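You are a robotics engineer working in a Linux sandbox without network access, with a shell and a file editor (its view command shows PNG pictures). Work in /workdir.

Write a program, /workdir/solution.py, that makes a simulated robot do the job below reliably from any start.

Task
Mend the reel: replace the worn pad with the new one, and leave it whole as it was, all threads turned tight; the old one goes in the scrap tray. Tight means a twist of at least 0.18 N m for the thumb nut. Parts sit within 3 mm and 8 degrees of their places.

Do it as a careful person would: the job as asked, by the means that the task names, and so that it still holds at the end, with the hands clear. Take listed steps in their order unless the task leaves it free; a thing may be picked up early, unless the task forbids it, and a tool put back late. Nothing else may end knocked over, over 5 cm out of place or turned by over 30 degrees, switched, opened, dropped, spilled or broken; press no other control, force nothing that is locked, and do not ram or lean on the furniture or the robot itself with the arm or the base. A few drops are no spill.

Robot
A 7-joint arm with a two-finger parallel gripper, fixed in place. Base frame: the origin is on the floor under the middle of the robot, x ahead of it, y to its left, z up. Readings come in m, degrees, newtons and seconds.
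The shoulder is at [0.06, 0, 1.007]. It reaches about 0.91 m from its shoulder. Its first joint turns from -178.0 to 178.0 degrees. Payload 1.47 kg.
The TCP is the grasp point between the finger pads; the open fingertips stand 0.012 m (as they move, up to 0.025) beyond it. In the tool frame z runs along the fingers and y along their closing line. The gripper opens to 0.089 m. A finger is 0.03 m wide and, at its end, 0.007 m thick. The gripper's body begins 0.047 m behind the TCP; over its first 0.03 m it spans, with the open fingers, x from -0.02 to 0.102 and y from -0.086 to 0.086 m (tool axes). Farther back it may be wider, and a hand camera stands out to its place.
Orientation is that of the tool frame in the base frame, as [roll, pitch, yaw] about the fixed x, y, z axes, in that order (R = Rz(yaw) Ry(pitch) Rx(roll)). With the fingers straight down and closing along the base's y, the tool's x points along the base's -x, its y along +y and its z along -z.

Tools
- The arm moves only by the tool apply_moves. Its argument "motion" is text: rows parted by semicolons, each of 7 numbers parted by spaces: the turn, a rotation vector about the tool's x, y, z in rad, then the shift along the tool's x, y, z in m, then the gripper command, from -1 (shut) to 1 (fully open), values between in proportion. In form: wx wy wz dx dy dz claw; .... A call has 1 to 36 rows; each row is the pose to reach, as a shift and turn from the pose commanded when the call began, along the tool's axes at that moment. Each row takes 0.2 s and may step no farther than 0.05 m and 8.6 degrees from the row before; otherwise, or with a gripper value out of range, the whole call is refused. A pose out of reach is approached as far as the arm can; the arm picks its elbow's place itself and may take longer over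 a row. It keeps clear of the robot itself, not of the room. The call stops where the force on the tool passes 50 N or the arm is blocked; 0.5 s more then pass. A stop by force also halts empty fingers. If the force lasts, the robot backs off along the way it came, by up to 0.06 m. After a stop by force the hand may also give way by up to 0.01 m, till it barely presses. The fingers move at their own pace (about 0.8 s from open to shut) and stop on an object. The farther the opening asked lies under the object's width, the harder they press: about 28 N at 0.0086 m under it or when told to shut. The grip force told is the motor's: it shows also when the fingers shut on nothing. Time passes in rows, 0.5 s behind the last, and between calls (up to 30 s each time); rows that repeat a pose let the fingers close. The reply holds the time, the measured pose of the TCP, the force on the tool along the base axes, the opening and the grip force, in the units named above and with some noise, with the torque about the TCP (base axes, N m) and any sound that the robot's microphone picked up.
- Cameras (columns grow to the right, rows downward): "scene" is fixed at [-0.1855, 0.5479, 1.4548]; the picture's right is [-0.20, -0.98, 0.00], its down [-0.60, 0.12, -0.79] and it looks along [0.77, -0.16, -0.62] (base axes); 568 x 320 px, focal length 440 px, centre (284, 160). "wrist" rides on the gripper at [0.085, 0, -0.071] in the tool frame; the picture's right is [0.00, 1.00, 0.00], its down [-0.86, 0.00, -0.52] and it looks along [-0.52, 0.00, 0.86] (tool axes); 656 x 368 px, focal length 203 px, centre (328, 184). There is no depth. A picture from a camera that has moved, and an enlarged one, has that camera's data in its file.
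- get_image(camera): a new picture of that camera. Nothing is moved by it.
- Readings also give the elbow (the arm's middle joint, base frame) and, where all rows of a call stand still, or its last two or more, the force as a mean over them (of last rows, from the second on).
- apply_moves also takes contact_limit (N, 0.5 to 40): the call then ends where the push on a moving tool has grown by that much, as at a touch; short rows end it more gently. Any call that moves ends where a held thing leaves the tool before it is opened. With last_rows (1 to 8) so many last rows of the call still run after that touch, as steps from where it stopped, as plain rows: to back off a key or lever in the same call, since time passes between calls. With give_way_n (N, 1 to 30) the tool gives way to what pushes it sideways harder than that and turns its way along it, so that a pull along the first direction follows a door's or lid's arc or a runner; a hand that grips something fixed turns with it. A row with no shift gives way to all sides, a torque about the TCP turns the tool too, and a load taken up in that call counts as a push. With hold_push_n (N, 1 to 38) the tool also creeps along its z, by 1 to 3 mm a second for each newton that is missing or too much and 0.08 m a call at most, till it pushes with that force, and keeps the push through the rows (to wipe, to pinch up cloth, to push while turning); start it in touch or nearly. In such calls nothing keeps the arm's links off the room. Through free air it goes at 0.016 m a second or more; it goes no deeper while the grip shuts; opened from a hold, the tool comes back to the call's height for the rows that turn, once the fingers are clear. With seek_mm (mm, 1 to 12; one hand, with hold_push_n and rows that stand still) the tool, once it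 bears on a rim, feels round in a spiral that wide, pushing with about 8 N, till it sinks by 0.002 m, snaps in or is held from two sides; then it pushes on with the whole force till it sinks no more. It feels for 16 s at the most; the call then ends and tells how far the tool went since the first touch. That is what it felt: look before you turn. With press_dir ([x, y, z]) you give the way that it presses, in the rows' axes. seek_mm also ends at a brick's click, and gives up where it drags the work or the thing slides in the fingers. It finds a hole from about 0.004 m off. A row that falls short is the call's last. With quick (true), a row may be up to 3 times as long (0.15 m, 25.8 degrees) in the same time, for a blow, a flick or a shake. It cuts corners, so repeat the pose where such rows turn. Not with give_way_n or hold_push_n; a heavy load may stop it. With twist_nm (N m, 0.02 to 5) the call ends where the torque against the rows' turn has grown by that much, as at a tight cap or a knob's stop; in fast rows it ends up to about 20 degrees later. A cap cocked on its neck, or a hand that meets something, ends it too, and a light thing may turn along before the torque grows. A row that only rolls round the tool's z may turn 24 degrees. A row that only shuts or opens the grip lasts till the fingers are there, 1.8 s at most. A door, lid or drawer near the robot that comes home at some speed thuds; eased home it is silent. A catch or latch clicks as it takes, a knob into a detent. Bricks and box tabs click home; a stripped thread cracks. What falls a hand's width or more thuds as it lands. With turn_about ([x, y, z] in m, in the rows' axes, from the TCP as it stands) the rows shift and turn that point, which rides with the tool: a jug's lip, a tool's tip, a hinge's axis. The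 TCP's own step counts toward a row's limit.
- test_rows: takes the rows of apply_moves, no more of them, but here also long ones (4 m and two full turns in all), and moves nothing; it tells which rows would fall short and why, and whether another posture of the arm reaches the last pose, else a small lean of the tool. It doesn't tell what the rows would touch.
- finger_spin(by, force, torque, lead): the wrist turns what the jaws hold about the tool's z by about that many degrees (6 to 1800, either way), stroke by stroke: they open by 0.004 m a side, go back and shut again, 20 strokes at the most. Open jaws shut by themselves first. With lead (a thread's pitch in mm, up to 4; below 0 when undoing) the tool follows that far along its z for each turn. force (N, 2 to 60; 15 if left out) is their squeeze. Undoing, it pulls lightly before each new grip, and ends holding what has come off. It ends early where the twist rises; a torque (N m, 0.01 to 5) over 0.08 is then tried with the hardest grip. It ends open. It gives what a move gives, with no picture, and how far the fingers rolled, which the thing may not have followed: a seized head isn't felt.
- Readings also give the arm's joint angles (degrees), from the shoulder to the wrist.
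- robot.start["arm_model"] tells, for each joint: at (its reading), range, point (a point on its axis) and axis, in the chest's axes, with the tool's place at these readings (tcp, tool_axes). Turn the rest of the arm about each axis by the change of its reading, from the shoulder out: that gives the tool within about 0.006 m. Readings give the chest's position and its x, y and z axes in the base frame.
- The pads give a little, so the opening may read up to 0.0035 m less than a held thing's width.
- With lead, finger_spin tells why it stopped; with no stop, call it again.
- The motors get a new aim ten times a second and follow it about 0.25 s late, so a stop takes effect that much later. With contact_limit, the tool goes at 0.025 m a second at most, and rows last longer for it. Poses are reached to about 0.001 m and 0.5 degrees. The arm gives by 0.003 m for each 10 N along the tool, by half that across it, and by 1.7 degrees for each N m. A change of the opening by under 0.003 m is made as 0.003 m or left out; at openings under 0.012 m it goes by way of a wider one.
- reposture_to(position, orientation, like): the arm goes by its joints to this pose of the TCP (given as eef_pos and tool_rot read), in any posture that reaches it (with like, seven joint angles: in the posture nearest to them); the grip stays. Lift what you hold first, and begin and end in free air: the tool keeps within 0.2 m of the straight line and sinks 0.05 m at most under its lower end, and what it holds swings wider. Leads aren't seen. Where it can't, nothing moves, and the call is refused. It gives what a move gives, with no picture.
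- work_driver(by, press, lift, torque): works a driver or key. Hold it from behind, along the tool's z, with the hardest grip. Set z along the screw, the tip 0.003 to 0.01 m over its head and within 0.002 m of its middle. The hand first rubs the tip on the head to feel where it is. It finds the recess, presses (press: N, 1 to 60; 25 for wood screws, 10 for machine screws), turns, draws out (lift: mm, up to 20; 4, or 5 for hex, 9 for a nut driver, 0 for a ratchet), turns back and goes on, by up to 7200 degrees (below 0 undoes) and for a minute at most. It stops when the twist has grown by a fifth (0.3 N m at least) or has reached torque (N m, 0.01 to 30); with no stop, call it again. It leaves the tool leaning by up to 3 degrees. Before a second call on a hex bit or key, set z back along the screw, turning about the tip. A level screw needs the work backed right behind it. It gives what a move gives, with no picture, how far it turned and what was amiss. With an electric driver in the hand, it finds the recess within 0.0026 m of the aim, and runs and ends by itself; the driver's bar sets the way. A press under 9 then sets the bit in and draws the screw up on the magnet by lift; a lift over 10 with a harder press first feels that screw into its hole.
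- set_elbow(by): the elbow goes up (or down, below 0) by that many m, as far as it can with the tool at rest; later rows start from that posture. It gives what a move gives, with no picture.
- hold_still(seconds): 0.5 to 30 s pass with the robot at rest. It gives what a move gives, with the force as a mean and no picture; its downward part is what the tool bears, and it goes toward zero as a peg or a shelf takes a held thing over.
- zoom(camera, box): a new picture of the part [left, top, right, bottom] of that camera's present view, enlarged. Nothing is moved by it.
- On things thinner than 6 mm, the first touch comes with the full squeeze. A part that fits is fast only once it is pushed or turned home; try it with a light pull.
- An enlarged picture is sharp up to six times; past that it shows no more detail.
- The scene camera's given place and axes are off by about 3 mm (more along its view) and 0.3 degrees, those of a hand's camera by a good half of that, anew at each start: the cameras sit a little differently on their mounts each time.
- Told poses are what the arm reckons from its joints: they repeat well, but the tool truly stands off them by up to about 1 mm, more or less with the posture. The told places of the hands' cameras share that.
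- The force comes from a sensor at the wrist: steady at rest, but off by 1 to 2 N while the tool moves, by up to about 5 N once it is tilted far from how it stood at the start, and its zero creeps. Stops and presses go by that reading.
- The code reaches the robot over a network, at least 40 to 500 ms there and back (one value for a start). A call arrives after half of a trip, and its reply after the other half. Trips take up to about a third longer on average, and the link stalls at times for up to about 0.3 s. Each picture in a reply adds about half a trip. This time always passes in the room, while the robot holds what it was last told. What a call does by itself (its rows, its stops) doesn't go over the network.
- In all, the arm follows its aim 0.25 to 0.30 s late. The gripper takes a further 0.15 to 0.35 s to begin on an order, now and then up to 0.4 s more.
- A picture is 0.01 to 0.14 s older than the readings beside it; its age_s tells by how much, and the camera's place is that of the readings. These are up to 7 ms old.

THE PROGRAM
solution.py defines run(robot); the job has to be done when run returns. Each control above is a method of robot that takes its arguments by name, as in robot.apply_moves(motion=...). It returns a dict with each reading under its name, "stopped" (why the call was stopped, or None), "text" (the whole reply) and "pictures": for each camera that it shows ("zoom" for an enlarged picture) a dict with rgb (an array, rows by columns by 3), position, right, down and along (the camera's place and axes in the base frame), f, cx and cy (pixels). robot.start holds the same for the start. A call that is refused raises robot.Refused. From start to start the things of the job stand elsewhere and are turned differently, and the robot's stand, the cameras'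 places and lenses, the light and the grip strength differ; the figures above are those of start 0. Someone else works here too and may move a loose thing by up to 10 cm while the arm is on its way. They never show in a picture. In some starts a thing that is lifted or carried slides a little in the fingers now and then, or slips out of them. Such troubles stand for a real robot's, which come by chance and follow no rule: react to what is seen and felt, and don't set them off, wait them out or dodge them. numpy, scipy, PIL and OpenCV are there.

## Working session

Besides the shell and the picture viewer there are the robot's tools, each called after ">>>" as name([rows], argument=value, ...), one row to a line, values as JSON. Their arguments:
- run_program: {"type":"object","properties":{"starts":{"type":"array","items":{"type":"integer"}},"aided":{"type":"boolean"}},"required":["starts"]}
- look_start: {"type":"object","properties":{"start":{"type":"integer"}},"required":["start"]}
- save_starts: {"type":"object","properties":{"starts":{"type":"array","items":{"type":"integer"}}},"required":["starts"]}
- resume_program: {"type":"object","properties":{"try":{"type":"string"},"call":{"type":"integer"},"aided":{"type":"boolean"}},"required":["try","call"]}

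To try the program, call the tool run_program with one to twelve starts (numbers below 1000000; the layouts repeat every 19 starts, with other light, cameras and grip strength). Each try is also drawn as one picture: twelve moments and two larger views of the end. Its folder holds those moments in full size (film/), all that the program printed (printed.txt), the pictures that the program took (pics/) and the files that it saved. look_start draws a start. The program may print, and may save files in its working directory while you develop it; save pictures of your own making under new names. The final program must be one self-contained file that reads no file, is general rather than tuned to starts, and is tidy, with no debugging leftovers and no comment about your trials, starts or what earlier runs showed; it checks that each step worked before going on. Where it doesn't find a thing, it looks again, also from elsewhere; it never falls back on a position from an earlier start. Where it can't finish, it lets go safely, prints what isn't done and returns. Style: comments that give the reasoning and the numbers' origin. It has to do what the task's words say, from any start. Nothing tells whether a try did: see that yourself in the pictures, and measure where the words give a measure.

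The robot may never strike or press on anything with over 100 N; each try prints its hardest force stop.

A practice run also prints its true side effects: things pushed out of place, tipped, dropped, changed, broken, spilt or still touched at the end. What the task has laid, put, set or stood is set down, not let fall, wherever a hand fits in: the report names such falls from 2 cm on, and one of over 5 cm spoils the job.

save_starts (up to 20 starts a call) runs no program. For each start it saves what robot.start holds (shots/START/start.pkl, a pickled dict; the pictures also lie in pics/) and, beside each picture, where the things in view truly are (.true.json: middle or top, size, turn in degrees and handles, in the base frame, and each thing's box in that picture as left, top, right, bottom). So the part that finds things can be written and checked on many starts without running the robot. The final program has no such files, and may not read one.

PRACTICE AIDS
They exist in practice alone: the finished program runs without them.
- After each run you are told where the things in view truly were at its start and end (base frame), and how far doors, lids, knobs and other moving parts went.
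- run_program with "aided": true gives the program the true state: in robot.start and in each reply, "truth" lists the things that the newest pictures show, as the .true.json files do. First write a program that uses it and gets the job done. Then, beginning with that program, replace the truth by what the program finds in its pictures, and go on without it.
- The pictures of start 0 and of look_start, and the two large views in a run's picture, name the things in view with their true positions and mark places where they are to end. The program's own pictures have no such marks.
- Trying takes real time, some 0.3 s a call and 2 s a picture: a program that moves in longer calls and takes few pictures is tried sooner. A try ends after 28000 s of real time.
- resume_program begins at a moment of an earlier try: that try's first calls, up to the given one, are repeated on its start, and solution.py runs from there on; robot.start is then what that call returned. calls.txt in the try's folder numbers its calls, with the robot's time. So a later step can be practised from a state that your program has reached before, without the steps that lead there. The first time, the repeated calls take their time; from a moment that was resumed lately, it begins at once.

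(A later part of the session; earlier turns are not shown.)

```bash
cd /workdir; wc -l src/*.py; cat src/p0_head.py src/p1_vision.py
```

```text
  167 src/p0_head.py
  248 src/p1_vision.py
   88 src/p2_table.py
  159 src/p3_arm.py
  206 src/p4_job.py
  868 total
"""Mend the ribbon reel: take it apart, change the pad, build it up again and tighten the nut.

The reel is a stack on a spindle: pad, white flange, ribbon roll, blue flange, thumb nut.  Each
part is found by laying its known outline on the edges in a picture of the wrist camera.  The
same fit measures how a part sits in the fingers, so it can be centred over the spindle.
Lengths are in metres and angles in degrees, unless a name says otherwise.
"""
import itertools
from dataclasses import dataclass

import cv2
import numpy as np
from scipy.spatial.transform import Rotation

UP = np.array([0.0, 0.0, 1.0])
LEVEL = np.eye(3)
SHOULDER = np.array([0.06, 0.0, 1.007])
REACH = 0.712         # from the shoulder to the wrist, 0.01 short of where the elbow locks straight
HAND = 0.246          # from the wrist to the TCP
MAX_GAP = 0.089

# Heights above the floor, from the sizes of the table and of the kit.
TABLE = 0.740
PLATE = 0.754         # top of the reel's base plate
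TRAY_FLOOR = 0.744
SPINDLE_TOP = 0.838
THREAD_START = 0.8315  # underside of the nut where the thread lets go of it
PITCH = 0.00125       # the thread is M8

HOVER = 0.885         # TCP of the empty hand: the fingertips pass 0.02 over the reel
OVERLOOK = 1.06       # TCP for a view of the whole table, with the fingertips above the leaflet
CARRY_HIGH = 0.852    # underside of a part: clears the spindle even if the part slides by 0.01
CARRY_LOW = 0.787     # the same over the tray and the parked parts, so that a fall stays short

SIDE = 157            # the last joint lets the hand turn this far either way from its bearing
STROKE = 315          # within that range, and a whole number of the nut's eight flats
TIGHT = 0.33          # N m; 0.18 is asked, the reading wavers by 0.05, the reel spins from 0.45


@dataclass(frozen=True)
class Shape:
    """A thing's measures, counted from the middle of its underside."""
    name: str
    half: tuple            # (radius,) of a round thing, (half length, half width) of a square one
    band: tuple            # the heights between which it is that wide
    bevel: float           # radius with which the edges of that band are rounded
    height: float
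    colour: tuple          # hue, its tolerance, least and most saturation, with the table as white
    bore: tuple = ()       # radius and height of the edge that shows of its hole
    hub: float = 0.0       # radius above the band
    seat: float = TABLE    # height of its underside in the whole reel
    opening: float = 0.0   # gap of the fingers on the way to it
    spare: float = 0.0     # height of the fingertips over its underside when it is held

    @property
    def radius(self):
        return float(np.linalg.norm(self.half))

    @property
    def width(self):
        """Where the fingers take it: flanges by the hub, the rest by the rim."""
        return 2 * (self.hub or self.radius)

    @property
    def drop(self):
        """From the TCP to its underside when it is held."""
        return fingertip(self.width) + self.spare


NUT = Shape('thumb nut', (0.01505,), (0.003, 0.0135), 0.0004, 0.015, (40, 14, 0.45, 1.1),
            bore=(0.00425, 0.0131), seat=0.824, opening=0.042, spare=0.002)
BLUE = Shape('blue flange', (0.0421,), (0, 0.003), 0.0006, 0.016, (216, 12, 0.18, 0.8),
             bore=(0.0043, 0.0148), hub=0.015, seat=0.808, opening=0.046, spare=0.006)
ROLL = Shape('ribbon roll', (0.028,), (0, 0.0247), 0.0009, 0.025, (331, 16, 0.25, 0.9),
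             bore=(0.0145, 0.0242), seat=0.783, opening=0.070, spare=0.004)
WHITE = Shape('white flange', (0.0421,), (0, 0.003), 0.0006, 0.022, (0, 180, -1, 0.3),
              bore=(0.0043, 0.0209), hub=0.012, seat=0.779, opening=0.040, spare=0.006)
WORN = Shape('worn pad', (0.0239,), (0, 0.009), 0.0009, 0.009, (20, 40, 0.0, 0.6),
             bore=(0.0044, 0.008), seat=0.770, opening=0.062, spare=0.0015)
NEW = Shape('new pad', (0.024,), (0, 0.009), 0.0009, 0.009, (33, 12, 0.24, 0.75),
            bore=(0.0044, 0.008), seat=0.770, opening=0.062, spare=0.0015)
BASE = Shape('reel', (0.0748, 0.0598), (0.001, 0.0145), 0.004, 0.030, (193, 12, 0.22, 1.1), hub=0.018)
SPINDLE = Shape('spindle', (0.004,), (0.030, 0.098), 0.0025, 0.098, (0, 180, -1, 1.1))
TRAY = Shape('scrap tray', (0.059, 0.049), (0, 0.020), 0.002, 0.020, (3, 12, 0.42, 1.1))


class Trouble(Exception):
    """A step did not work."""


class Slipped(Trouble):
    """The part is no longer in the fingers."""


# ---------------------------------------------------------------------------------- geometry
# A pose is (axes, middle of the underside).  A scene is a dict from shape to pose.

def at(place, z):
    return np.array([place[0], place[1], z], float)


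def unit(angle):
    return np.array([np.cos(np.radians(angle)), np.sin(np.radians(angle)), 0.0])


def direction(vector):
    return float(np.degrees(np.arctan2(vector[1], vector[0])))


def bearing(place):
    return direction(at(place, 0) - SHOULDER)


def apart(a, b):
    """Distance on the table, for single places or arrays of them."""
    return np.linalg.norm(np.asarray(a)[..., :2] - np.asarray(b)[..., :2], axis=-1)


def wrap(angle):
    return (angle + 180) % 360 - 180


def turn_by(rotvec):
    return cv2.Rodrigues(np.asarray(rotvec, float))[0]


def tilt_of(axes):
    return float(np.degrees(np.arccos(np.clip(axes[2, 2], -1, 1))))


def fingertip(gap):
    """How far the fingertips stand beyond the TCP: they swing on links 0.055 long."""
    return np.sqrt(0.055 ** 2 - (gap / 2 - 0.0089) ** 2) - 0.030


def circle(count):
    angles = np.linspace(0, 2 * np.pi, count, endpoint=False)
    return np.c_[np.cos(angles), np.sin(angles), np.zeros(count)]


def grid(middle, span, step):
    """A square array of places on a level; rows run along y, columns along x."""
    steps = np.arange(-round(span / step), round(span / step) + 1) * step
    return np.stack(np.broadcast_arrays(middle[0] + steps, middle[1] + steps[:, None], middle[2]), -1)


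def sag(shape, axes):
    """How far the lowest point of a tilted thing lies under the middle of its underside."""
    return shape.radius * np.hypot(*axes[:2, 2]) + shape.height * max(0.0, -axes[2, 2])


def covers(shape, pose, points, margin):
    """Which points lie over or under a thing, or within margin of it."""
    axes, origin = pose
    if len(shape.half) == 1:
        return apart(points, origin + axes[:, 2] * shape.band[1] / 2) < shape.radius + margin
    return (abs((points - origin) @ axes[:, :2]) < np.add(shape.half, margin)).all(-1)


def tilts(angles, count, sweep=360):
    """Attitudes that are tilted by these angles toward count directions."""
    return [turn_by(np.radians(angle) * unit(sweep * i / count)) for angle in angles for i in range(count)]


YAWS = [turn_by(UP * np.radians(yaw)) for yaw in range(0, 180, 6)]


# ---------------------------------------------------------------------------------- pictures

def white_of(picture):
    """The colour cast of a camera: most bright, pale pixels are the grey table or paper."""
    pixels = np.asarray(picture['rgb'], np.float32).reshape(-1, 3)
    high, low = pixels.max(1), pixels.min(1)
    pale = (high - low < 0.3 * high) & (high >= np.percentile(high, 60)) & (high < 250)
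    return np.median(pixels[pale], 0) if pale.sum() > 200 else np.full(3, 200, np.float32)


def sample(image, pixels, outside=None):
    """The image's values at a (rows, columns, 2) array of pixel places."""
    pixels = (pixels - 0.5).astype(np.float32)
    mode = cv2.BORDER_REPLICATE if outside is None else cv2.BORDER_CONSTANT
    return cv2.remap(image, pixels[..., 0], pixels[..., 1], cv2.INTER_LINEAR,
                     borderMode=mode, borderValue=(outside or 0,) * 3)


def contrast(a, b):
    """Relative difference of two colours.  A change of hue counts threefold, a shadow's edge once."""
    mean = (a + b) / 2 + 6
    size = np.linalg.norm(mean, axis=-1, keepdims=True)
    change = (a - b) / size
    shade = (change * mean / size).sum(-1)
    return np.sqrt(shade ** 2 + 9 * np.maximum((change ** 2).sum(-1) - shade ** 2, 0))


class View:
    """A picture with its camera.  hand is (TCP, tool axes, gap) if the camera rides on the hand."""

    def __init__(self, picture, white, hand=None, mount=(0,) * 6):
        self.rgb = np.asarray(picture['rgb'], np.float32)
        self.white, self.hand = white, hand
        self.f, self.centre = picture['f'], np.array([picture['cx'], picture['cy']])
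        self.told = (np.array(picture['position'], float),
                     np.array([picture['right'], picture['down'], picture['along']], float).T)
        self.maps = {}
        self.remount(mount)

    def remount(self, mount):
        """Correct the camera's told pose by a shift and a turn (rad) in tool axes."""
        self.eye, self.axes = self.told
        if self.hand:
            tool = self.hand[1]
            self.eye, self.axes = self.eye + tool @ mount[:3], turn_by(tool @ mount[3:6]) @ self.axes

    def depth(self, points):
        return np.maximum((points - self.eye) @ self.axes[:, 2], 1e-3)

    def pixel(self, points):
        return self.centre + self.f * ((points - self.eye) @ self.axes[:, :2]) / self.depth(points)[..., None]

    def shows(self, points):
        """Which points lie in the picture and not behind the fingers or the palm."""
        pixels = self.pixel(points)
        shown = ((pixels > 4) & (pixels < np.array(self.rgb.shape[1::-1]) - 4)).all(-1)
        if self.hand:
            tcp, tool, gap = self.hand
            points, eye = (points - tcp) @ tool, (self.eye - tcp) @ tool
            for x in (-0.012, 0, 0.012):      # where the line of sight passes the fingers' edges and middle
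                share = np.clip((x - points[..., 0]) / (eye[0] - points[..., 0] + 1e-9), 0, 1)
                hit = points + share[..., None] * (eye - points)
                back = fingertip(gap) + 0.0015 - hit[..., 2]
                out = abs(hit[..., 1]) - gap / 2 + 0.0012
                finger = (back > 0) & (out > 0) & (out < 0.011 + np.maximum(0, back - 0.012))
                shown &= ~((abs(hit[..., 0]) < 0.0135) & (finger | (hit[..., 2] < -0.045)))
        return shown

    def blurred(self, sigma):
        sigma = round(sigma, 1)
        if sigma not in self.maps:
            self.maps[sigma] = cv2.GaussianBlur(self.rgb, (0, 0), sigma)
        return self.maps[sigma]

    def likeness(self, shape):
        """For each pixel, from 0 to 1, how well it has the thing's colour."""
        if shape not in self.maps:
            balanced = (self.blurred(0.8) / self.white).astype(np.float32)
            hue, saturation, value = cv2.split(cv2.cvtColor(balanced, cv2.COLOR_RGB2HSV))
            middle, tolerance, least, most = shape.colour
            margins = [1 + (tolerance - abs(wrap(hue - middle))) / 8,
                       (saturation - least) / 0.08, (most - saturation) / 0.08]
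            if shape in (WHITE, WORN):        # these two are told from the rest by their brightness
                margins.append((value - 0.35 if shape is WHITE else 0.65 - value) / 0.1)
            self.maps[shape] = np.clip(np.min(margins, 0), 0, 1).astype(np.float32)
        return self.maps[shape]


# ---------------------------------------------------------------------------------- outlines

def silhouette(shape, eye):
    """Points and outward normals where lines of sight graze the band, in the thing's own axes."""
    (low, high), bevel = shape.band, shape.bevel
    if len(shape.half) == 1:
        out = circle(int(np.clip(shape.radius / 0.0003, 20, 72)))
        rim = shape.radius * out
    else:                                     # four straight sides, without the rounded corners
        half = at(shape.half, 0)
        out = np.repeat(circle(4).round(), 20, 0)
        along = np.cross(UP, out) * np.tile(np.linspace(-1, 1, 20), 4)[:, None]
        rim = out * half + along * (half - 0.012)
    sight = eye - rim - UP * (low + high) / 2
    normals = abs(sight[:, 2:]) * out - np.sign(sight[:, 2:]) * (sight * out).sum(1)[:, None] * UP
    normals /= np.linalg.norm(normals, axis=1, keepdims=True) + 1e-12
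    points = rim + bevel * (normals - out) + UP * np.where(normals[:, 2:] > 0, high - bevel, low + bevel)
    if len(shape.half) == 1 and np.hypot(*eye[:2]) > 1.2 * shape.radius:
        heights = np.arange(low + 0.002, high - 0.001, 0.002)[:, None]      # the two sides of its wall
        aside = np.degrees(np.arccos(shape.radius / np.hypot(*eye[:2])))
        for side in (unit(direction(eye) + aside), unit(direction(eye) - aside)):
            points = np.r_[points, shape.radius * side + heights * UP]
            normals = np.r_[normals, side + 0 * heights]
    return points, normals


def hidden(points, eye, radius, low, high):
    """Which points an upright cylinder about the origin hides from the eye."""
    if not radius:
        return np.zeros(len(points), bool)
    sight = eye - points
    rise = np.where(abs(sight[:, 2:]) < 1e-9, 1e-9, sight[:, 2:])
    first, last = np.clip(np.sort(([low, high] - points[:, 2:]) / rise, 1), 0, 1).T
    nearest = -(points * sight)[:, :2].sum(1) / ((sight[:, :2] ** 2).sum(1) + 1e-12)
    nearest = points + np.clip(nearest, first, last)[:, None] * sight
    return (last > first) & (np.hypot(*nearest[:, :2].T) < radius + 0.001)


def outline(view, shape, scene, bore=True):
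    """The edge points (own axes) that no thing of the scene hides, and their normals in the picture."""
    axes, origin = scene[shape]
    eye = (view.eye - origin) @ axes
    points, normals = silhouette(shape, eye)
    clear = ~hidden(points, eye, shape.hub, shape.band[1], shape.height)
    if bore and shape.bore and eye[2] > 0.04:
        out = circle(24)
        edge = shape.bore[0] * out + shape.bore[1] * UP
        across = np.cross(np.cross(UP, out), eye - edge)
        points, normals, clear = np.r_[points, edge], np.r_[normals, across], np.r_[clear, [True] * 24]
    for other, (other_axes, other_origin) in scene.items():
        if other is not shape:
            there = (points @ axes.T + origin - other_origin) @ other_axes
            from_there = (view.eye - other_origin) @ other_axes
            if len(other.half) == 1:
                clear &= ~hidden(there, from_there, other.radius, *other.band)
            clear &= ~hidden(there, from_there, other.hub, other.band[1], other.height + 0.0005)
    normals = normals[clear] @ axes.T @ view.axes[:, :2]
    return points[clear], normals / (np.linalg.norm(normals, axis=1, keepdims=True) + 1e-12)


def find_edges(view, points, normals, reach):
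    """The clearest edge within reach across each outline point: its pixel, its weight, its noise."""
    scale = view.f / np.median(view.depth(points))
    sigma, width = max(0.8, 0.00022 * scale), max(reach * scale, 1.5)
    steps = np.linspace(-width, width, 2 * int(np.ceil(2 * width / sigma)) + 3)
    pixels, image = view.pixel(points), view.blurred(sigma)
    line = pixels[:, None] + steps[:, None] * normals[:, None]
    edge = contrast(sample(image, line + sigma * normals[:, None]), sample(image, line - sigma * normals[:, None]))
    left, mid, right = edge[:, :-2], edge[:, 1:-1], edge[:, 2:]
    peak = (mid >= left) & (mid >= right)
    best = np.arange(len(points)), (np.sqrt(mid) * peak * (1 - 0.5 * (steps[1:-1] / width) ** 2)).argmax(1)
    left, mid, right = left[best], mid[best], right[best]
    between = np.clip(0.5 * (right - left) / (2 * mid - left - right + 1e-9), -1, 1)     # top of the parabola
    offset = steps[1:-1][best[1]] + between * (steps[1] - steps[0])
    weight = np.clip(mid / 0.12, 0, 1) * peak[best] * (mid > 0.02)
    return pixels + offset[:, None] * normals, weight, max(0.00018, 0.3 / scale)


def fit(views, scene_of, spread, reach, mounted=False):
    """Move a scene till its outlines lie on the edges in the views.

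    scene_of(x) builds the scene from numbers that are expected within spread of zero.  With
    mounted, the first six of them correct the camera.  Returns x and, for each thing, the
    share of its outline that was met by an edge.
    """
    spread = np.asarray(spread, float)
    x = np.zeros(len(spread))

    def place(x):
        for view in views if mounted else ():
            view.remount(x)
        return scene_of(x)

    def misses(x):
        scene, result = place(x), []
        for view, shape, points, normals, pixels, _, noise in found:
            points = points @ scene[shape][0].T + scene[shape][1]
            miss = ((view.pixel(points) - pixels) * normals).sum(1) * view.depth(points) / view.f
            result.append(miss / max(noise, reach / 4))
        return result

    for reach in np.geomspace(reach, 0.0007, int(2.5 + 2.5 * np.log(reach / 0.0007))):
        scene, found = place(x), []
        for view, shape in itertools.product(views, scene):
            points, normals = outline(view, shape, scene)
            there = points @ scene[shape][0].T + scene[shape][1]
            shown = view.shows(there)
            if shown.sum() > 5:
                found.append((view, shape, points[shown], normals[shown],
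                              *find_edges(view, there[shown], normals[shown], reach)))
        if not found:
            return x, dict.fromkeys(scene, 0.0)
        # Neighbouring points err alike, so ten of them count as one measurement against the spread.
        weight = 0.1 * np.concatenate([entry[5] for entry in found])
        for _ in range(3):                    # Gauss-Newton, with stray edges weighted down
            miss = np.concatenate(misses(x))
            slope = np.array([np.concatenate(misses(x + 1e-3 * d)) - miss for d in np.diag(spread)]) / 1e-3
            weighted = slope * weight / (1 + miss ** 2)
            x = x - spread * np.linalg.solve(weighted @ slope.T + np.eye(len(x)), weighted @ miss + x / spread)
    met = {shape: [] for shape in scene}
    for entry, miss in zip(found, misses(x)):
        met[entry[1]].extend((abs(miss) < 2) & (entry[5] > 0.25))
    return x, {shape: sum(hits) / max(len(hits), 30) for shape, hits in met.items()}


def search(view, shape, middle, span, turns=(LEVEL,), count=4):
    """The likeliest poses of a thing that rests at middle's height within span of it, best first.

    Each place is scored by the share of the outline that has the thing's colour just inside
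    and a clear edge.  The outline changes slowly with the place, so a tile shares one.
    """
    likeness, image, found = view.likeness(shape), view.blurred(0.8), []
    for tile in grid(middle, span, 0.06).reshape(-1, 3):
        near = grid(tile + UP * shape.band[1], 0.03 + shape.radius / 2, 0.005)
        if (apart(tile, SHOULDER) > REACH + 0.1
                or (sample(likeness, view.pixel(near), 0) * view.shows(near)).sum() < 6):
            continue
        inset = max(0.002, 1.6 * view.depth(tile) / view.f)
        shifts = grid((0, 0, 0), 0.03, inset * 1.25).reshape(-1, 3)
        inset *= view.f / view.depth(tile)
        for axes in turns:
            origin = tile + UP * sag(shape, axes)
            points, normals = outline(view, shape, {shape: (axes, origin)}, bore=False)
            points, normals = points[::3] @ axes.T + origin + shifts[:, None], normals[::3] * inset
            pixels, shown = view.pixel(points), view.shows(points)
            inside, outside = sample(image, pixels - normals), sample(image, pixels + normals)
            proof = np.clip(contrast(inside, outside) / 0.15, 0, 1) * sample(likeness, pixels - normals) * shown
            if shape is WHITE:                # it has the table's colour, but is brighter
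                proof *= inside.sum(-1) > outside.sum(-1)
            elif shape is not WORN:           # a clear colour has to end at the outline
                proof *= 1 - 0.7 * sample(likeness, pixels + normals)
            score = proof.sum(1) / np.maximum(shown.sum(1), 0.7 * shown.shape[1])
            found.append((score.max(), (axes, origin + shifts[score.argmax()])))
    best = []
    for score, pose in sorted(found, key=lambda entry: -entry[0]):
        if score > 0.3 and all(apart(pose[1], other[1]) > 0.02 for _, other in best):
            best.append((score, pose))
    return best[:count]
```

```bash
cd /workdir; cat src/p2_table.py src/p3_arm.py
```

```text
# ---------------------------------------------------------------------------------- the table

class Table:
    """A map of the table round the reel: where it is bare, and where something tall may stand."""
    CELL, SPAN = 0.003, 0.54

    def __init__(self, reel):
        self.places = grid(at(reel, TABLE), self.SPAN, self.CELL)
        self.beside_reel = abs(apart(self.places, reel) - 0.15) < 0.05
        self.bare = np.zeros(self.places.shape[:2], bool)       # in any picture so far
        self.harmless = apart(self.places, reel) < 0.125        # the things of the job, and the floor
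        self.colour = None

    def add(self, view):
        """Bare table is the smooth, evenly coloured stretch that reaches up to the reel."""
        image = np.log(view.blurred(1.0) + 8)     # in logarithms a shadow changes all channels alike
        slope = np.hypot(cv2.Sobel(image, -1, 1, 0), cv2.Sobel(image, -1, 0, 1)).max(-1) / 8
        pixels = view.pixel(self.places)
        smooth = view.shows(self.places) & (sample(slope, pixels) < 0.03)
        colour = sample(image, pixels)
        if self.colour is None:
            if (smooth & self.beside_reel).sum() < 100:
                return
            self.colour = np.median(colour[smooth & self.beside_reel], 0)
        change = colour - self.colour
        shade = change.mean(-1)
        plain = smooth & (np.linalg.norm(change - shade[..., None], axis=-1) < 0.16) & (shade > -0.9)
        count, labels = cv2.connectedComponents(cv2.erode(plain.astype(np.uint8), None), connectivity=4)
        votes = np.bincount(labels[self.beside_reel | self.bare], minlength=count)
        if count > 1 and votes[1:].max() > 0:
            self.bare |= labels == votes[1:].argmax() + 1
        # Between the robot and the nearest bare place in each direction there is only floor.
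        offset = self.places - SHOULDER
        ray = np.degrees(np.arctan2(offset[..., 1], offset[..., 0])).astype(int)
        radius, nearest = apart(self.places, SHOULDER), np.full(361, np.inf)
        np.minimum.at(nearest, ray[self.bare], radius[self.bare])
        self.harmless |= (radius < nearest[ray]) & (nearest[ray] < 0.6)

    def note(self, shape, pose):
        self.harmless |= covers(shape, pose, self.places, 0.03)

    def lookup(self, layer, points):
        cells = np.round((points - self.places[0, 0])[..., :2] / self.CELL).astype(int)
        column, row = np.moveaxis(np.clip(cells, 0, len(layer) - 1), -1, 0)
        return layer[row, column]

    def cluttered(self, points):
        return ~self.lookup(self.bare | self.harmless, points)

    def surrounds(self, shape, place):
        """True things lie on the table; the parts drawn on the leaflet have paper round them."""
        return self.cluttered(place + circle(24) * (shape.radius + 0.025)).mean() < 0.6

    def room(self, layer):
        """For every third cell, the distance to the nearest cell outside the layer."""
        distance = cv2.distanceTransform(np.pad(layer, 1).astype(np.uint8), cv2.DIST_L2, 5)
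        return self.CELL * distance[1:-1:3, 1:-1:3].ravel()

    def spots(self, parts, scene):
        """A place to park each part: near the reel, with room for the fingers and the hand."""
        bare = self.bare.copy()
        for shape, pose in scene.items():
            bare &= ~covers(shape, pose, self.places, 0.022 if shape in (NEW, NUT, ROLL) else 0.004)
        places, room = self.places[::3, ::3].reshape(-1, 3), self.room(bare)
        from_reel, radius = apart(places, scene[BASE][1]), apart(places, SHOULDER)
        # The palm reaches 0.1 to the side, and the arm is best not stretched.
        cost = (from_reel + 4 * np.maximum(0, 0.1 - self.room(self.bare | self.harmless))
                + 2 * np.maximum(0, radius - 0.61) + 2 * np.maximum(0, 0.07 - self.room(self.bare)))
        allowed = (from_reel > 0.14) & (radius > 0.28) & (radius < 0.665)
        need = {part: max(part.radius, part.opening / 2 + 0.010) for part in parts}
        plans = []
        for order in itertools.permutations(parts):
            plan = {}
            for part in order:
                free = allowed & (room > need[part] + 0.006)
                for other, index in plan.items():
                    distance = max(need[part] + other.radius, need[other] + part.radius) + 0.018
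                    free &= apart(places, places[index]) > distance
                if free.any():
                    plan[part] = np.where(free, cost, np.inf).argmin()
            if len(plan) == len(parts):
                plans.append(plan)
        if not plans:
            raise Trouble('there is no bare place for the ' + ' and the '.join(part.name for part in parts))
        best = min(plans, key=lambda plan: cost[list(plan.values())].sum())
        return {part: places[index] for part, index in best.items()}


# ---------------------------------------------------------------------------------- the arm

def hand_axes(heading, lean=0.0):
    """Fingers down, the camera's side toward heading; a lean above zero raises that side."""
    return Rotation.from_euler('yxz', [lean, 180, heading], degrees=True).as_matrix()


def overreach(tcp, axes):
    return np.linalg.norm(tcp - HAND * axes[:, 2] - SHOULDER) - REACH


def within_reach(tcp):
    """The place, drawn toward the robot as far as a hand that points down needs it."""
    radius = np.sqrt(REACH ** 2 - (tcp[2] + HAND - SHOULDER[2]) ** 2)
    return tcp - unit(bearing(tcp)) * max(0.0, apart(tcp, SHOULDER) - radius)


class Arm:
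    """Moves in the base frame, and takes pictures with the wrist camera."""

    def __init__(self, robot):
        self.robot, self.reply = robot, robot.start
        self.aim, self.aim_axes = self.tcp, self.axes       # the commanded pose, which rows start from
        self.opening = self.gap
        self.part = None                                    # what the fingers hold
        self.white = white_of(robot.start['pictures']['wrist'])
        self.mount = np.zeros(6)
        self.lens = self.view(robot.start['pictures']['wrist'])

    @property
    def tcp(self):
        return np.array(self.reply['eef_pos'], float)

    @property
    def axes(self):
        return Rotation.from_euler('xyz', self.reply['tool_rot'], degrees=True).as_matrix()

    @property
    def gap(self):
        return self.reply['finger_gap']

    @property
    def heading(self):
        """Counted on from the bearing, so that turning between two headings avoids the joint's stop."""
        return bearing(self.aim) + wrap(direction(self.aim_axes[:, 1]) + 90 - bearing(self.aim))

    @property
    def lean(self):
        return float(np.degrees(np.arctan2(self.aim_axes[2, 0], -self.aim_axes[2, 2])))

    def view(self, picture):
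        return View(picture, self.white, (self.tcp, self.axes, self.gap), self.mount)

    def look(self, points=None):
        """A new picture; enlarged round the given points, if any."""
        if points is None:
            return self.view(self.robot.get_image(camera='wrist')['pictures']['wrist'])
        tcp, axes, _ = self.lens.hand
        pixels = self.lens.pixel((points - self.tcp) @ self.axes @ axes.T + tcp)
        size = np.array(self.lens.rgb.shape[1::-1])
        low, high = np.clip(pixels.min(0), 0, size), np.clip(pixels.max(0), 0, size)
        half = size / 2 * np.clip(((high - low) / size).max(), 1 / 6, 1)
        middle = np.clip((low + high) / 2, half, size - half)
        box = [int(round(v)) for v in (*(middle - half), *(middle + half))]
        return self.view(self.robot.zoom(camera='wrist', box=box)['pictures']['zoom'])

    def send(self, rows, gap=None, **options):
        """Run rows of (turn, shift) in tool axes.  Returns whether they ran to their end."""
        if gap is not None:
            self.opening = gap
        claw = np.clip(2 * self.opening / MAX_GAP - 1, -1, 1)
        motion = '; '.join(' '.join('%.5f' % value for value in (*row, claw)) for row in rows)
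        goal, axes = self.aim + self.aim_axes @ rows[-1][3:], self.aim_axes @ turn_by(rows[-1][:3])
        self.reply = self.robot.apply_moves(motion=motion, **options)
        stop, short = self.reply['stopped'] or '', 'out of reach' in self.reply['text']
        if "row's line" in stop and not np.any(rows[-1][:3]):       # a touch leaves the aim on its line
            way = (goal - self.aim) / np.linalg.norm(goal - self.aim)
            self.aim = self.aim + way * ((self.tcp - self.aim) @ way)
        elif stop or short:
            self.aim, self.aim_axes = self.tcp, self.axes
        elif 'hold_push_n' in options:
            self.aim, self.aim_axes = self.tcp if 'seek_mm' in options else at(goal, self.tcp[2]), axes
        elif np.linalg.norm(self.reply['contact_force']) > 2.5:     # a load holds the arm off its aim
            self.aim, self.aim_axes = goal, axes
        else:                                 # let the readings keep this reckoning from drifting
            self.aim = goal + 0.3 * (self.tcp - goal)
            self.aim_axes = axes @ turn_by(0.3 * Rotation.from_matrix(axes.T @ self.axes).as_rotvec())
        if self.part and (self.gap < 0.25 * self.part.height + 0.004 or 'left the tool' in stop):
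            part, self.part = self.part, None
            raise Slipped('the %s slipped out of the fingers' % part.name)
        return not (stop or short)

    def move(self, *places, heading=None, lean=0.0, step=0.04, **options):
        """Go through free air along straight lines, turning evenly on the way."""
        path = np.array([self.aim, *places])
        along = np.r_[0, np.cumsum(np.linalg.norm(np.diff(path, axis=0), axis=1) + 1e-6)]
        first = np.array([self.heading, self.lean])
        turn = np.array([first[0] if heading is None else heading, lean]) - first
        per_row = min(step / along[-1], 7.5 / (np.linalg.norm(turn) + 1e-6))    # a row may turn 8.6 degrees
        along /= along[-1]
        shares = np.concatenate([np.linspace(a, b, int(np.ceil((b - a) / per_row)) + 1)[1:]
                                 for a, b in zip(along, along[1:])])
        most = 36 if abs(turn[0]) < 170 else 22         # a rotation vector has to stay under half a turn
        for batch in np.array_split(shares, int(np.ceil(len(shares) / most))):
            rows = []
            for share in batch:
                place = np.array([np.interp(share, along, values) for values in path.T])
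                axes = hand_axes(*(first + share * turn))
                rows.append([*Rotation.from_matrix(self.aim_axes.T @ axes).as_rotvec(),
                             *((place - self.aim) @ self.aim_axes)])
            if not self.send(rows, **options):
                if self.reply['stopped']:
                    raise Trouble('the hand met something on its way')
                return self.reposture(path[-1], hand_axes(*(first + turn)))

    def reposture(self, place, axes):
        """Where rows fall short, another posture of the arm may reach the pose."""
        if np.linalg.norm(place - self.tcp) < 0.004 and tilt_of(axes.T @ self.axes) < 2:
            return
        try:
            self.reply = self.robot.reposture_to(
                position=at(place, max(place[2], self.tcp[2], HOVER + 0.02)).tolist(),
                orientation=Rotation.from_matrix(axes).as_euler('xyz', degrees=True).tolist(),
                like=self.reply['joint angles'][:3] + [60] + self.reply['joint angles'][4:])
            self.aim, self.aim_axes = self.tcp, self.axes
        except self.robot.Refused:
            pass
        raise Trouble('the arm fell short of a place')

    def rise(self, height=HOVER, **options):
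        if self.aim[2] < height - 0.002:
            self.move(within_reach(at(self.aim, height)), lean=self.lean, **options)

    def feel(self, place, force):
        """Go slowly toward a place.  Returns whether the tool met that force on the way."""
        shift = (place - self.aim) @ self.aim_axes
        count = int(np.clip(np.ceil(np.linalg.norm(shift) / 0.004), 2, 36))
        return not self.send([[0, 0, 0, *(shift * i / count)] for i in range(1, count + 1)], contact_limit=force)

    def grip(self, gap):
        self.send([[0.0] * 6], gap=gap)

    def release(self, gap):
        self.part = None
        self.grip(gap)

    def turn(self, angle, sink=0.0, gap=None, step=22.6, **options):
        """Roll about the tool's axis (above zero screws in), after setting the fingers if asked."""
        count = int(np.ceil(abs(angle) / step))
        rows = [[0, 0, np.radians(angle) * i / count, 0, 0, sink * i / count]
                for i in range(gap is None, count + 1)]
        return self.send(rows, gap=gap, **options)

    def wiggle(self, radius):
        """From a touch, circle outward with a light push (1 mm is 3 N), so that a bore finds its peg."""
        rows = [[0, 0, 0, *(radius * min(1, i / 16) * unit(45 * i))[:2], 0.001] for i in range(1, 25)]
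        self.send(rows + [[0, 0, 0, 0, 0, 0.001]])
```

```bash
cd /workdir; cat src/p4_job.py
```

```text
# ---------------------------------------------------------------------------------- seeing

FLIP = np.diag([1.0, -1.0, -1.0])     # a held part's axes in the tool's: its top looks at the palm
FOUND = 0.6                           # share of an outline that has to lie on edges; true things give 0.8


def cage(shape, pose, margin):
    """Points round a thing, to aim an enlarged picture at."""
    ring = circle(12) * (shape.radius + margin)
    return np.r_[ring - UP * margin, ring + UP * (shape.band[1] + margin)] @ pose[0].T + pose[1]


class Bench:
    """What is known of the things, and the ways to look at them."""

    def __init__(self, robot):
        self.arm = Arm(robot)
        self.stack = [WORN, WHITE, ROLL, BLUE, NUT]     # what is on the spindle, from below
        self.poses = {}                                 # of all things but the held one
        self.hold = None                                # pose of the held part in the tool's frame
        self.table = None

    @property
    def reel(self):
        return self.poses[BASE][1]

    @property
    def held(self):
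        """The held part's pose."""
        return self.arm.axes @ self.hold[0], self.arm.tcp + self.arm.axes @ self.hold[1]

    @property
    def underside(self):
        return self.held[1][2] - sag(self.arm.part, self.held[0])

    def others(self, shapes):
        """The rest of the things, which may hide these."""
        scene = {shape: pose for shape, pose in self.poses.items() if shape not in shapes}
        return {**scene, self.arm.part: self.held} if self.arm.part else scene

    def fit_reel(self, views, pose, reach, top=0.0003, mounted=False):
        """Measure the base and the stack on it; top is how far the top part's height is in doubt."""
        heights = [self.poses[part][1][2] if part in self.poses else part.seat for part in self.stack]
        # The parts have 0.3 mm of play on the spindle, the roll has 1 mm on the hub.
        play = [0.001 if part is ROLL else 0.0003 for part in self.stack for _ in 'xy']
        spread = [0.002] * 3 + [0.004] * 3 if mounted else []       # the camera's stated errors
        rest = {self.arm.part: self.held} if self.arm.part else {}

        def scene_of(x):
            x = x[len(spread):]
            base = turn_by(UP * x[2]) @ pose[0], pose[1] + at(x, 0)
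            scene = {BASE: base, SPINDLE: base}
            for i, part in enumerate(self.stack):
                lift = x[3] if part is self.stack[-1] else 0
                scene[part] = LEVEL, base[1] + at(x[4 + 2 * i:], heights[i] + lift - TABLE)
            return {**scene, **rest}

        x, met = fit(views, scene_of, spread + [0.004, 0.004, 0.06, top] + play, reach, mounted)
        if met[BASE] >= FOUND:
            self.poses.update({shape: pose for shape, pose in scene_of(x).items() if shape not in rest})
            if mounted:
                self.arm.mount = x[:6]
        return met

    def see_reel(self, top=0.0003):
        """Measure the reel anew; it is loose, so it is searched for if it isn't where it was."""
        points = np.r_[cage(BASE, self.poses[BASE], -0.02), [at(self.reel, SPINDLE_TOP + 0.02)]]
        met = self.fit_reel([self.arm.look(points)], self.poses[BASE], 0.004, top)
        if met[BASE] >= FOUND:
            return met
        for higher in (False, True):
            view = self.overlook(self.reel) if higher else self.arm.look()
            for _, pose in search(view, BASE, self.reel, 0.12, YAWS):
                if self.fit_reel([view], pose, 0.008)[BASE] >= FOUND:
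                    raise Trouble('the reel has been moved')
        raise Trouble('the reel is not to be seen')

    def see_held(self):
        """Measure how the part sits in the fingers.  Returns whether it was seen there."""
        arm, part, (axes, origin) = self.arm, self.arm.part, self.hold
        view, tcp, tool = arm.look(cage(part, self.held, 0.008)), arm.tcp, arm.axes
        results = []
        # The fingers fix it along their closing line; it may slide along them, and swing between them.
        for slide in ((0, 0), (0, 0.003), (0.002, 0), (-0.002, 0), (0, 0.006), (0, 0.009), (0, -0.003)):
            def hold_of(x, start=origin + [slide[0], 0, slide[1]]):
                return turn_by([x[3], x[4], 0]) @ axes, start + x[:3]

            x, met = fit([view], lambda x: {part: (tool @ hold_of(x)[0], tcp + tool @ hold_of(x)[1])},
                         [0.002, 0.001, 0.002, 0.01, 0.03], 0.003)
            results.append((met[part], hold_of(x)))
            if met[part] > 0.85:
                break
        share, hold = max(results, key=lambda result: result[0])
        if share >= FOUND:
            self.hold = hold
        return share >= FOUND

    def recognise(self, view, shape, guesses, least=FOUND):
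        """The poses at which a thing's outline fits, from (score, pose) guesses; best first."""
        found, rest = [], self.others([shape])
        for score, (axes, origin) in guesses:
            near = {other: pose for other, pose in rest.items() if apart(pose[1], origin) < 0.07}
            firm = axes[2, 2] > 0.9999                  # a level thing rests at a known height
            loose = [0.0003, 0.003, 0.003] if firm else [0.006, 0.12, 0.12]

            def pose_of(x):
                return turn_by([x[4], x[5], x[2]]) @ axes, origin + x[[0, 1, 3]]

            x, met = fit([view], lambda x: {shape: pose_of(x), **near}, [0.004, 0.004, 0.05] + loose,
                         max(0.003 if firm else 0.006, 3 * view.depth(origin) / view.f))
            if met[shape] >= least and score >= 0.45:
                pose = pose_of(x * [1, 1, 1, 0, 0, 0]) if firm else pose_of(x)
                found.append((met[shape] + score, pose))
        return [pose for _, pose in sorted(found, key=lambda entry: -entry[0])]

    def candidates(self, view, shape, middle, span, least=FOUND):
        """Where a thing may be in a view: lying flat, or else as a fall may have left it."""
        def on_table(guesses):
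            return [guess for guess in guesses if self.table.surrounds(shape, guess[1][1])]

        flat = search(view, shape, at(middle, TABLE), span, YAWS if shape is TRAY else [LEVEL])
        yield from self.recognise(view, shape, on_table(flat), max(least, 0.7))
        if shape is TRAY:
            return
        attitudes = [LEVEL] + tilts((12, 24, 36), 8) + ([] if shape.hub else tilts((90,), 12, 180))
        guesses = search(view, shape, at(middle, TABLE), span, attitudes)
        tops = [part.seat + part.band[1] for part in self.stack[-1:]]
        for height in (PLATE, shape.seat, 0.820, THREAD_START, *tops):   # 0.820: the spindle has a ledge
            guesses += search(view, shape, at(self.reel, height), 0.06, attitudes[:9], count=1)
        guesses = [(score, (tilts((1,), 1)[0] @ axes, origin)) for score, (axes, origin) in on_table(guesses)]
        yield from self.recognise(view, shape, guesses, least)

    def overlook(self, place):
        """A view from high up, with the camera on the robot's side of the place, looking outward."""
        arm = self.arm
        arm.rise(0.93 if arm.part else HOVER)
        arm.move(within_reach(at(place, OVERLOOK) - 0.14 * unit(bearing(place))), heading=bearing(place) + 155)
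        view = arm.look()
        if self.table:
            self.table.add(view)
        return view

    def hunt(self, shape, middle):
        """Candidates for a thing's pose from one overlook after another."""
        aside = unit(bearing(self.reel) + 90)
        for place in (middle, self.reel - 0.15 * aside, self.reel + 0.15 * aside, self.reel - 0.32 * aside):
            view = self.overlook(place)
            yield from itertools.islice(self.candidates(view, shape, place, 0.42, 0.45), 3)

    def find_reel(self):
        """The fixed camera suggests where to look first; then the wrist camera sweeps round."""
        arm, picture = self.arm, self.arm.robot.start['pictures']['scene']
        places = [place for place, _ in self.reels_in(View(picture, white_of(picture)))]
        front = bearing(arm.tcp)
        places += [SHOULDER + 0.5 * unit(front + turn) for turn in (0, 40, 80, 40, 0, -40, -80)]
        for place in places:
            picture = self.overlook(place)
            arm.white = picture.white = white_of({'rgb': picture.rgb})
            for place, axes in self.reels_in(picture):
                met = self.fit_reel([picture], (axes, place), 0.008)
                if met[BASE] >= FOUND:
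                    return
        raise Trouble('the reel was not found')

    @staticmethod
    def reels_in(view):
        """Blue discs with a teal plate under them, as (place, plate's axes); best first."""
        found = []
        for disc, (_, place) in search(view, BLUE, at(SHOULDER, BLUE.seat), 0.78):
            for plate, (axes, middle) in search(view, BASE, at(place, TABLE), 0, YAWS, count=1):
                found.append((disc + plate - 10 * apart(place, middle), at(place, TABLE), axes))
        return [entry[1:] for entry in sorted(found, key=lambda entry: -entry[0])]

    def survey(self):
        """Map the table from two sides, since the fingers hide some of it; find the pad and the tray."""
        self.table = Table(self.reel)
        aside = 0.08 * unit(bearing(self.reel) + 90)
        views = [self.overlook(self.reel - aside), self.overlook(self.reel + aside)]
        for shape in (NEW, TRAY):
            guesses = [(score, pose, view) for view in views for score, pose in
                       search(view, shape, self.reel, 0.48, YAWS if shape is TRAY else [LEVEL])
                       if score > 0.55 and self.table.surrounds(shape, pose[1])]
            guesses = [pose for _, pose, _ in sorted(guesses, key=lambda guess: -guess[0])]
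            pose = next(itertools.chain(guesses, self.hunt(shape, self.reel)), None)
            if pose is None:
                raise Trouble('the %s was not found' % shape.name)
            self.poses[shape] = pose
            self.table.note(shape, pose)

    def calibrate(self):
        """See the reel from four headings: it stays put, so what seems to move is the camera's error."""
        arm = self.arm
        for height in (0.95, 0.90):
            arm.move(within_reach(at(self.reel, height)), heading=bearing(self.reel) + SIDE)
            if height > 0.9:
                self.see_reel()
        points = np.r_[cage(BLUE, self.poses[BLUE], 0.012), cage(NUT, self.poses[NUT], 0.005)]
        views = [arm.look(points)]
        for _ in range(3):
            arm.turn(2 * SIDE / 3)
            views.append(arm.look(points))
        met = self.fit_reel(views, self.poses[BASE], 0.006, mounted=True)
        if min(met[BASE], met[BLUE]) < FOUND:
            raise Trouble('the views of the reel do not agree')
```

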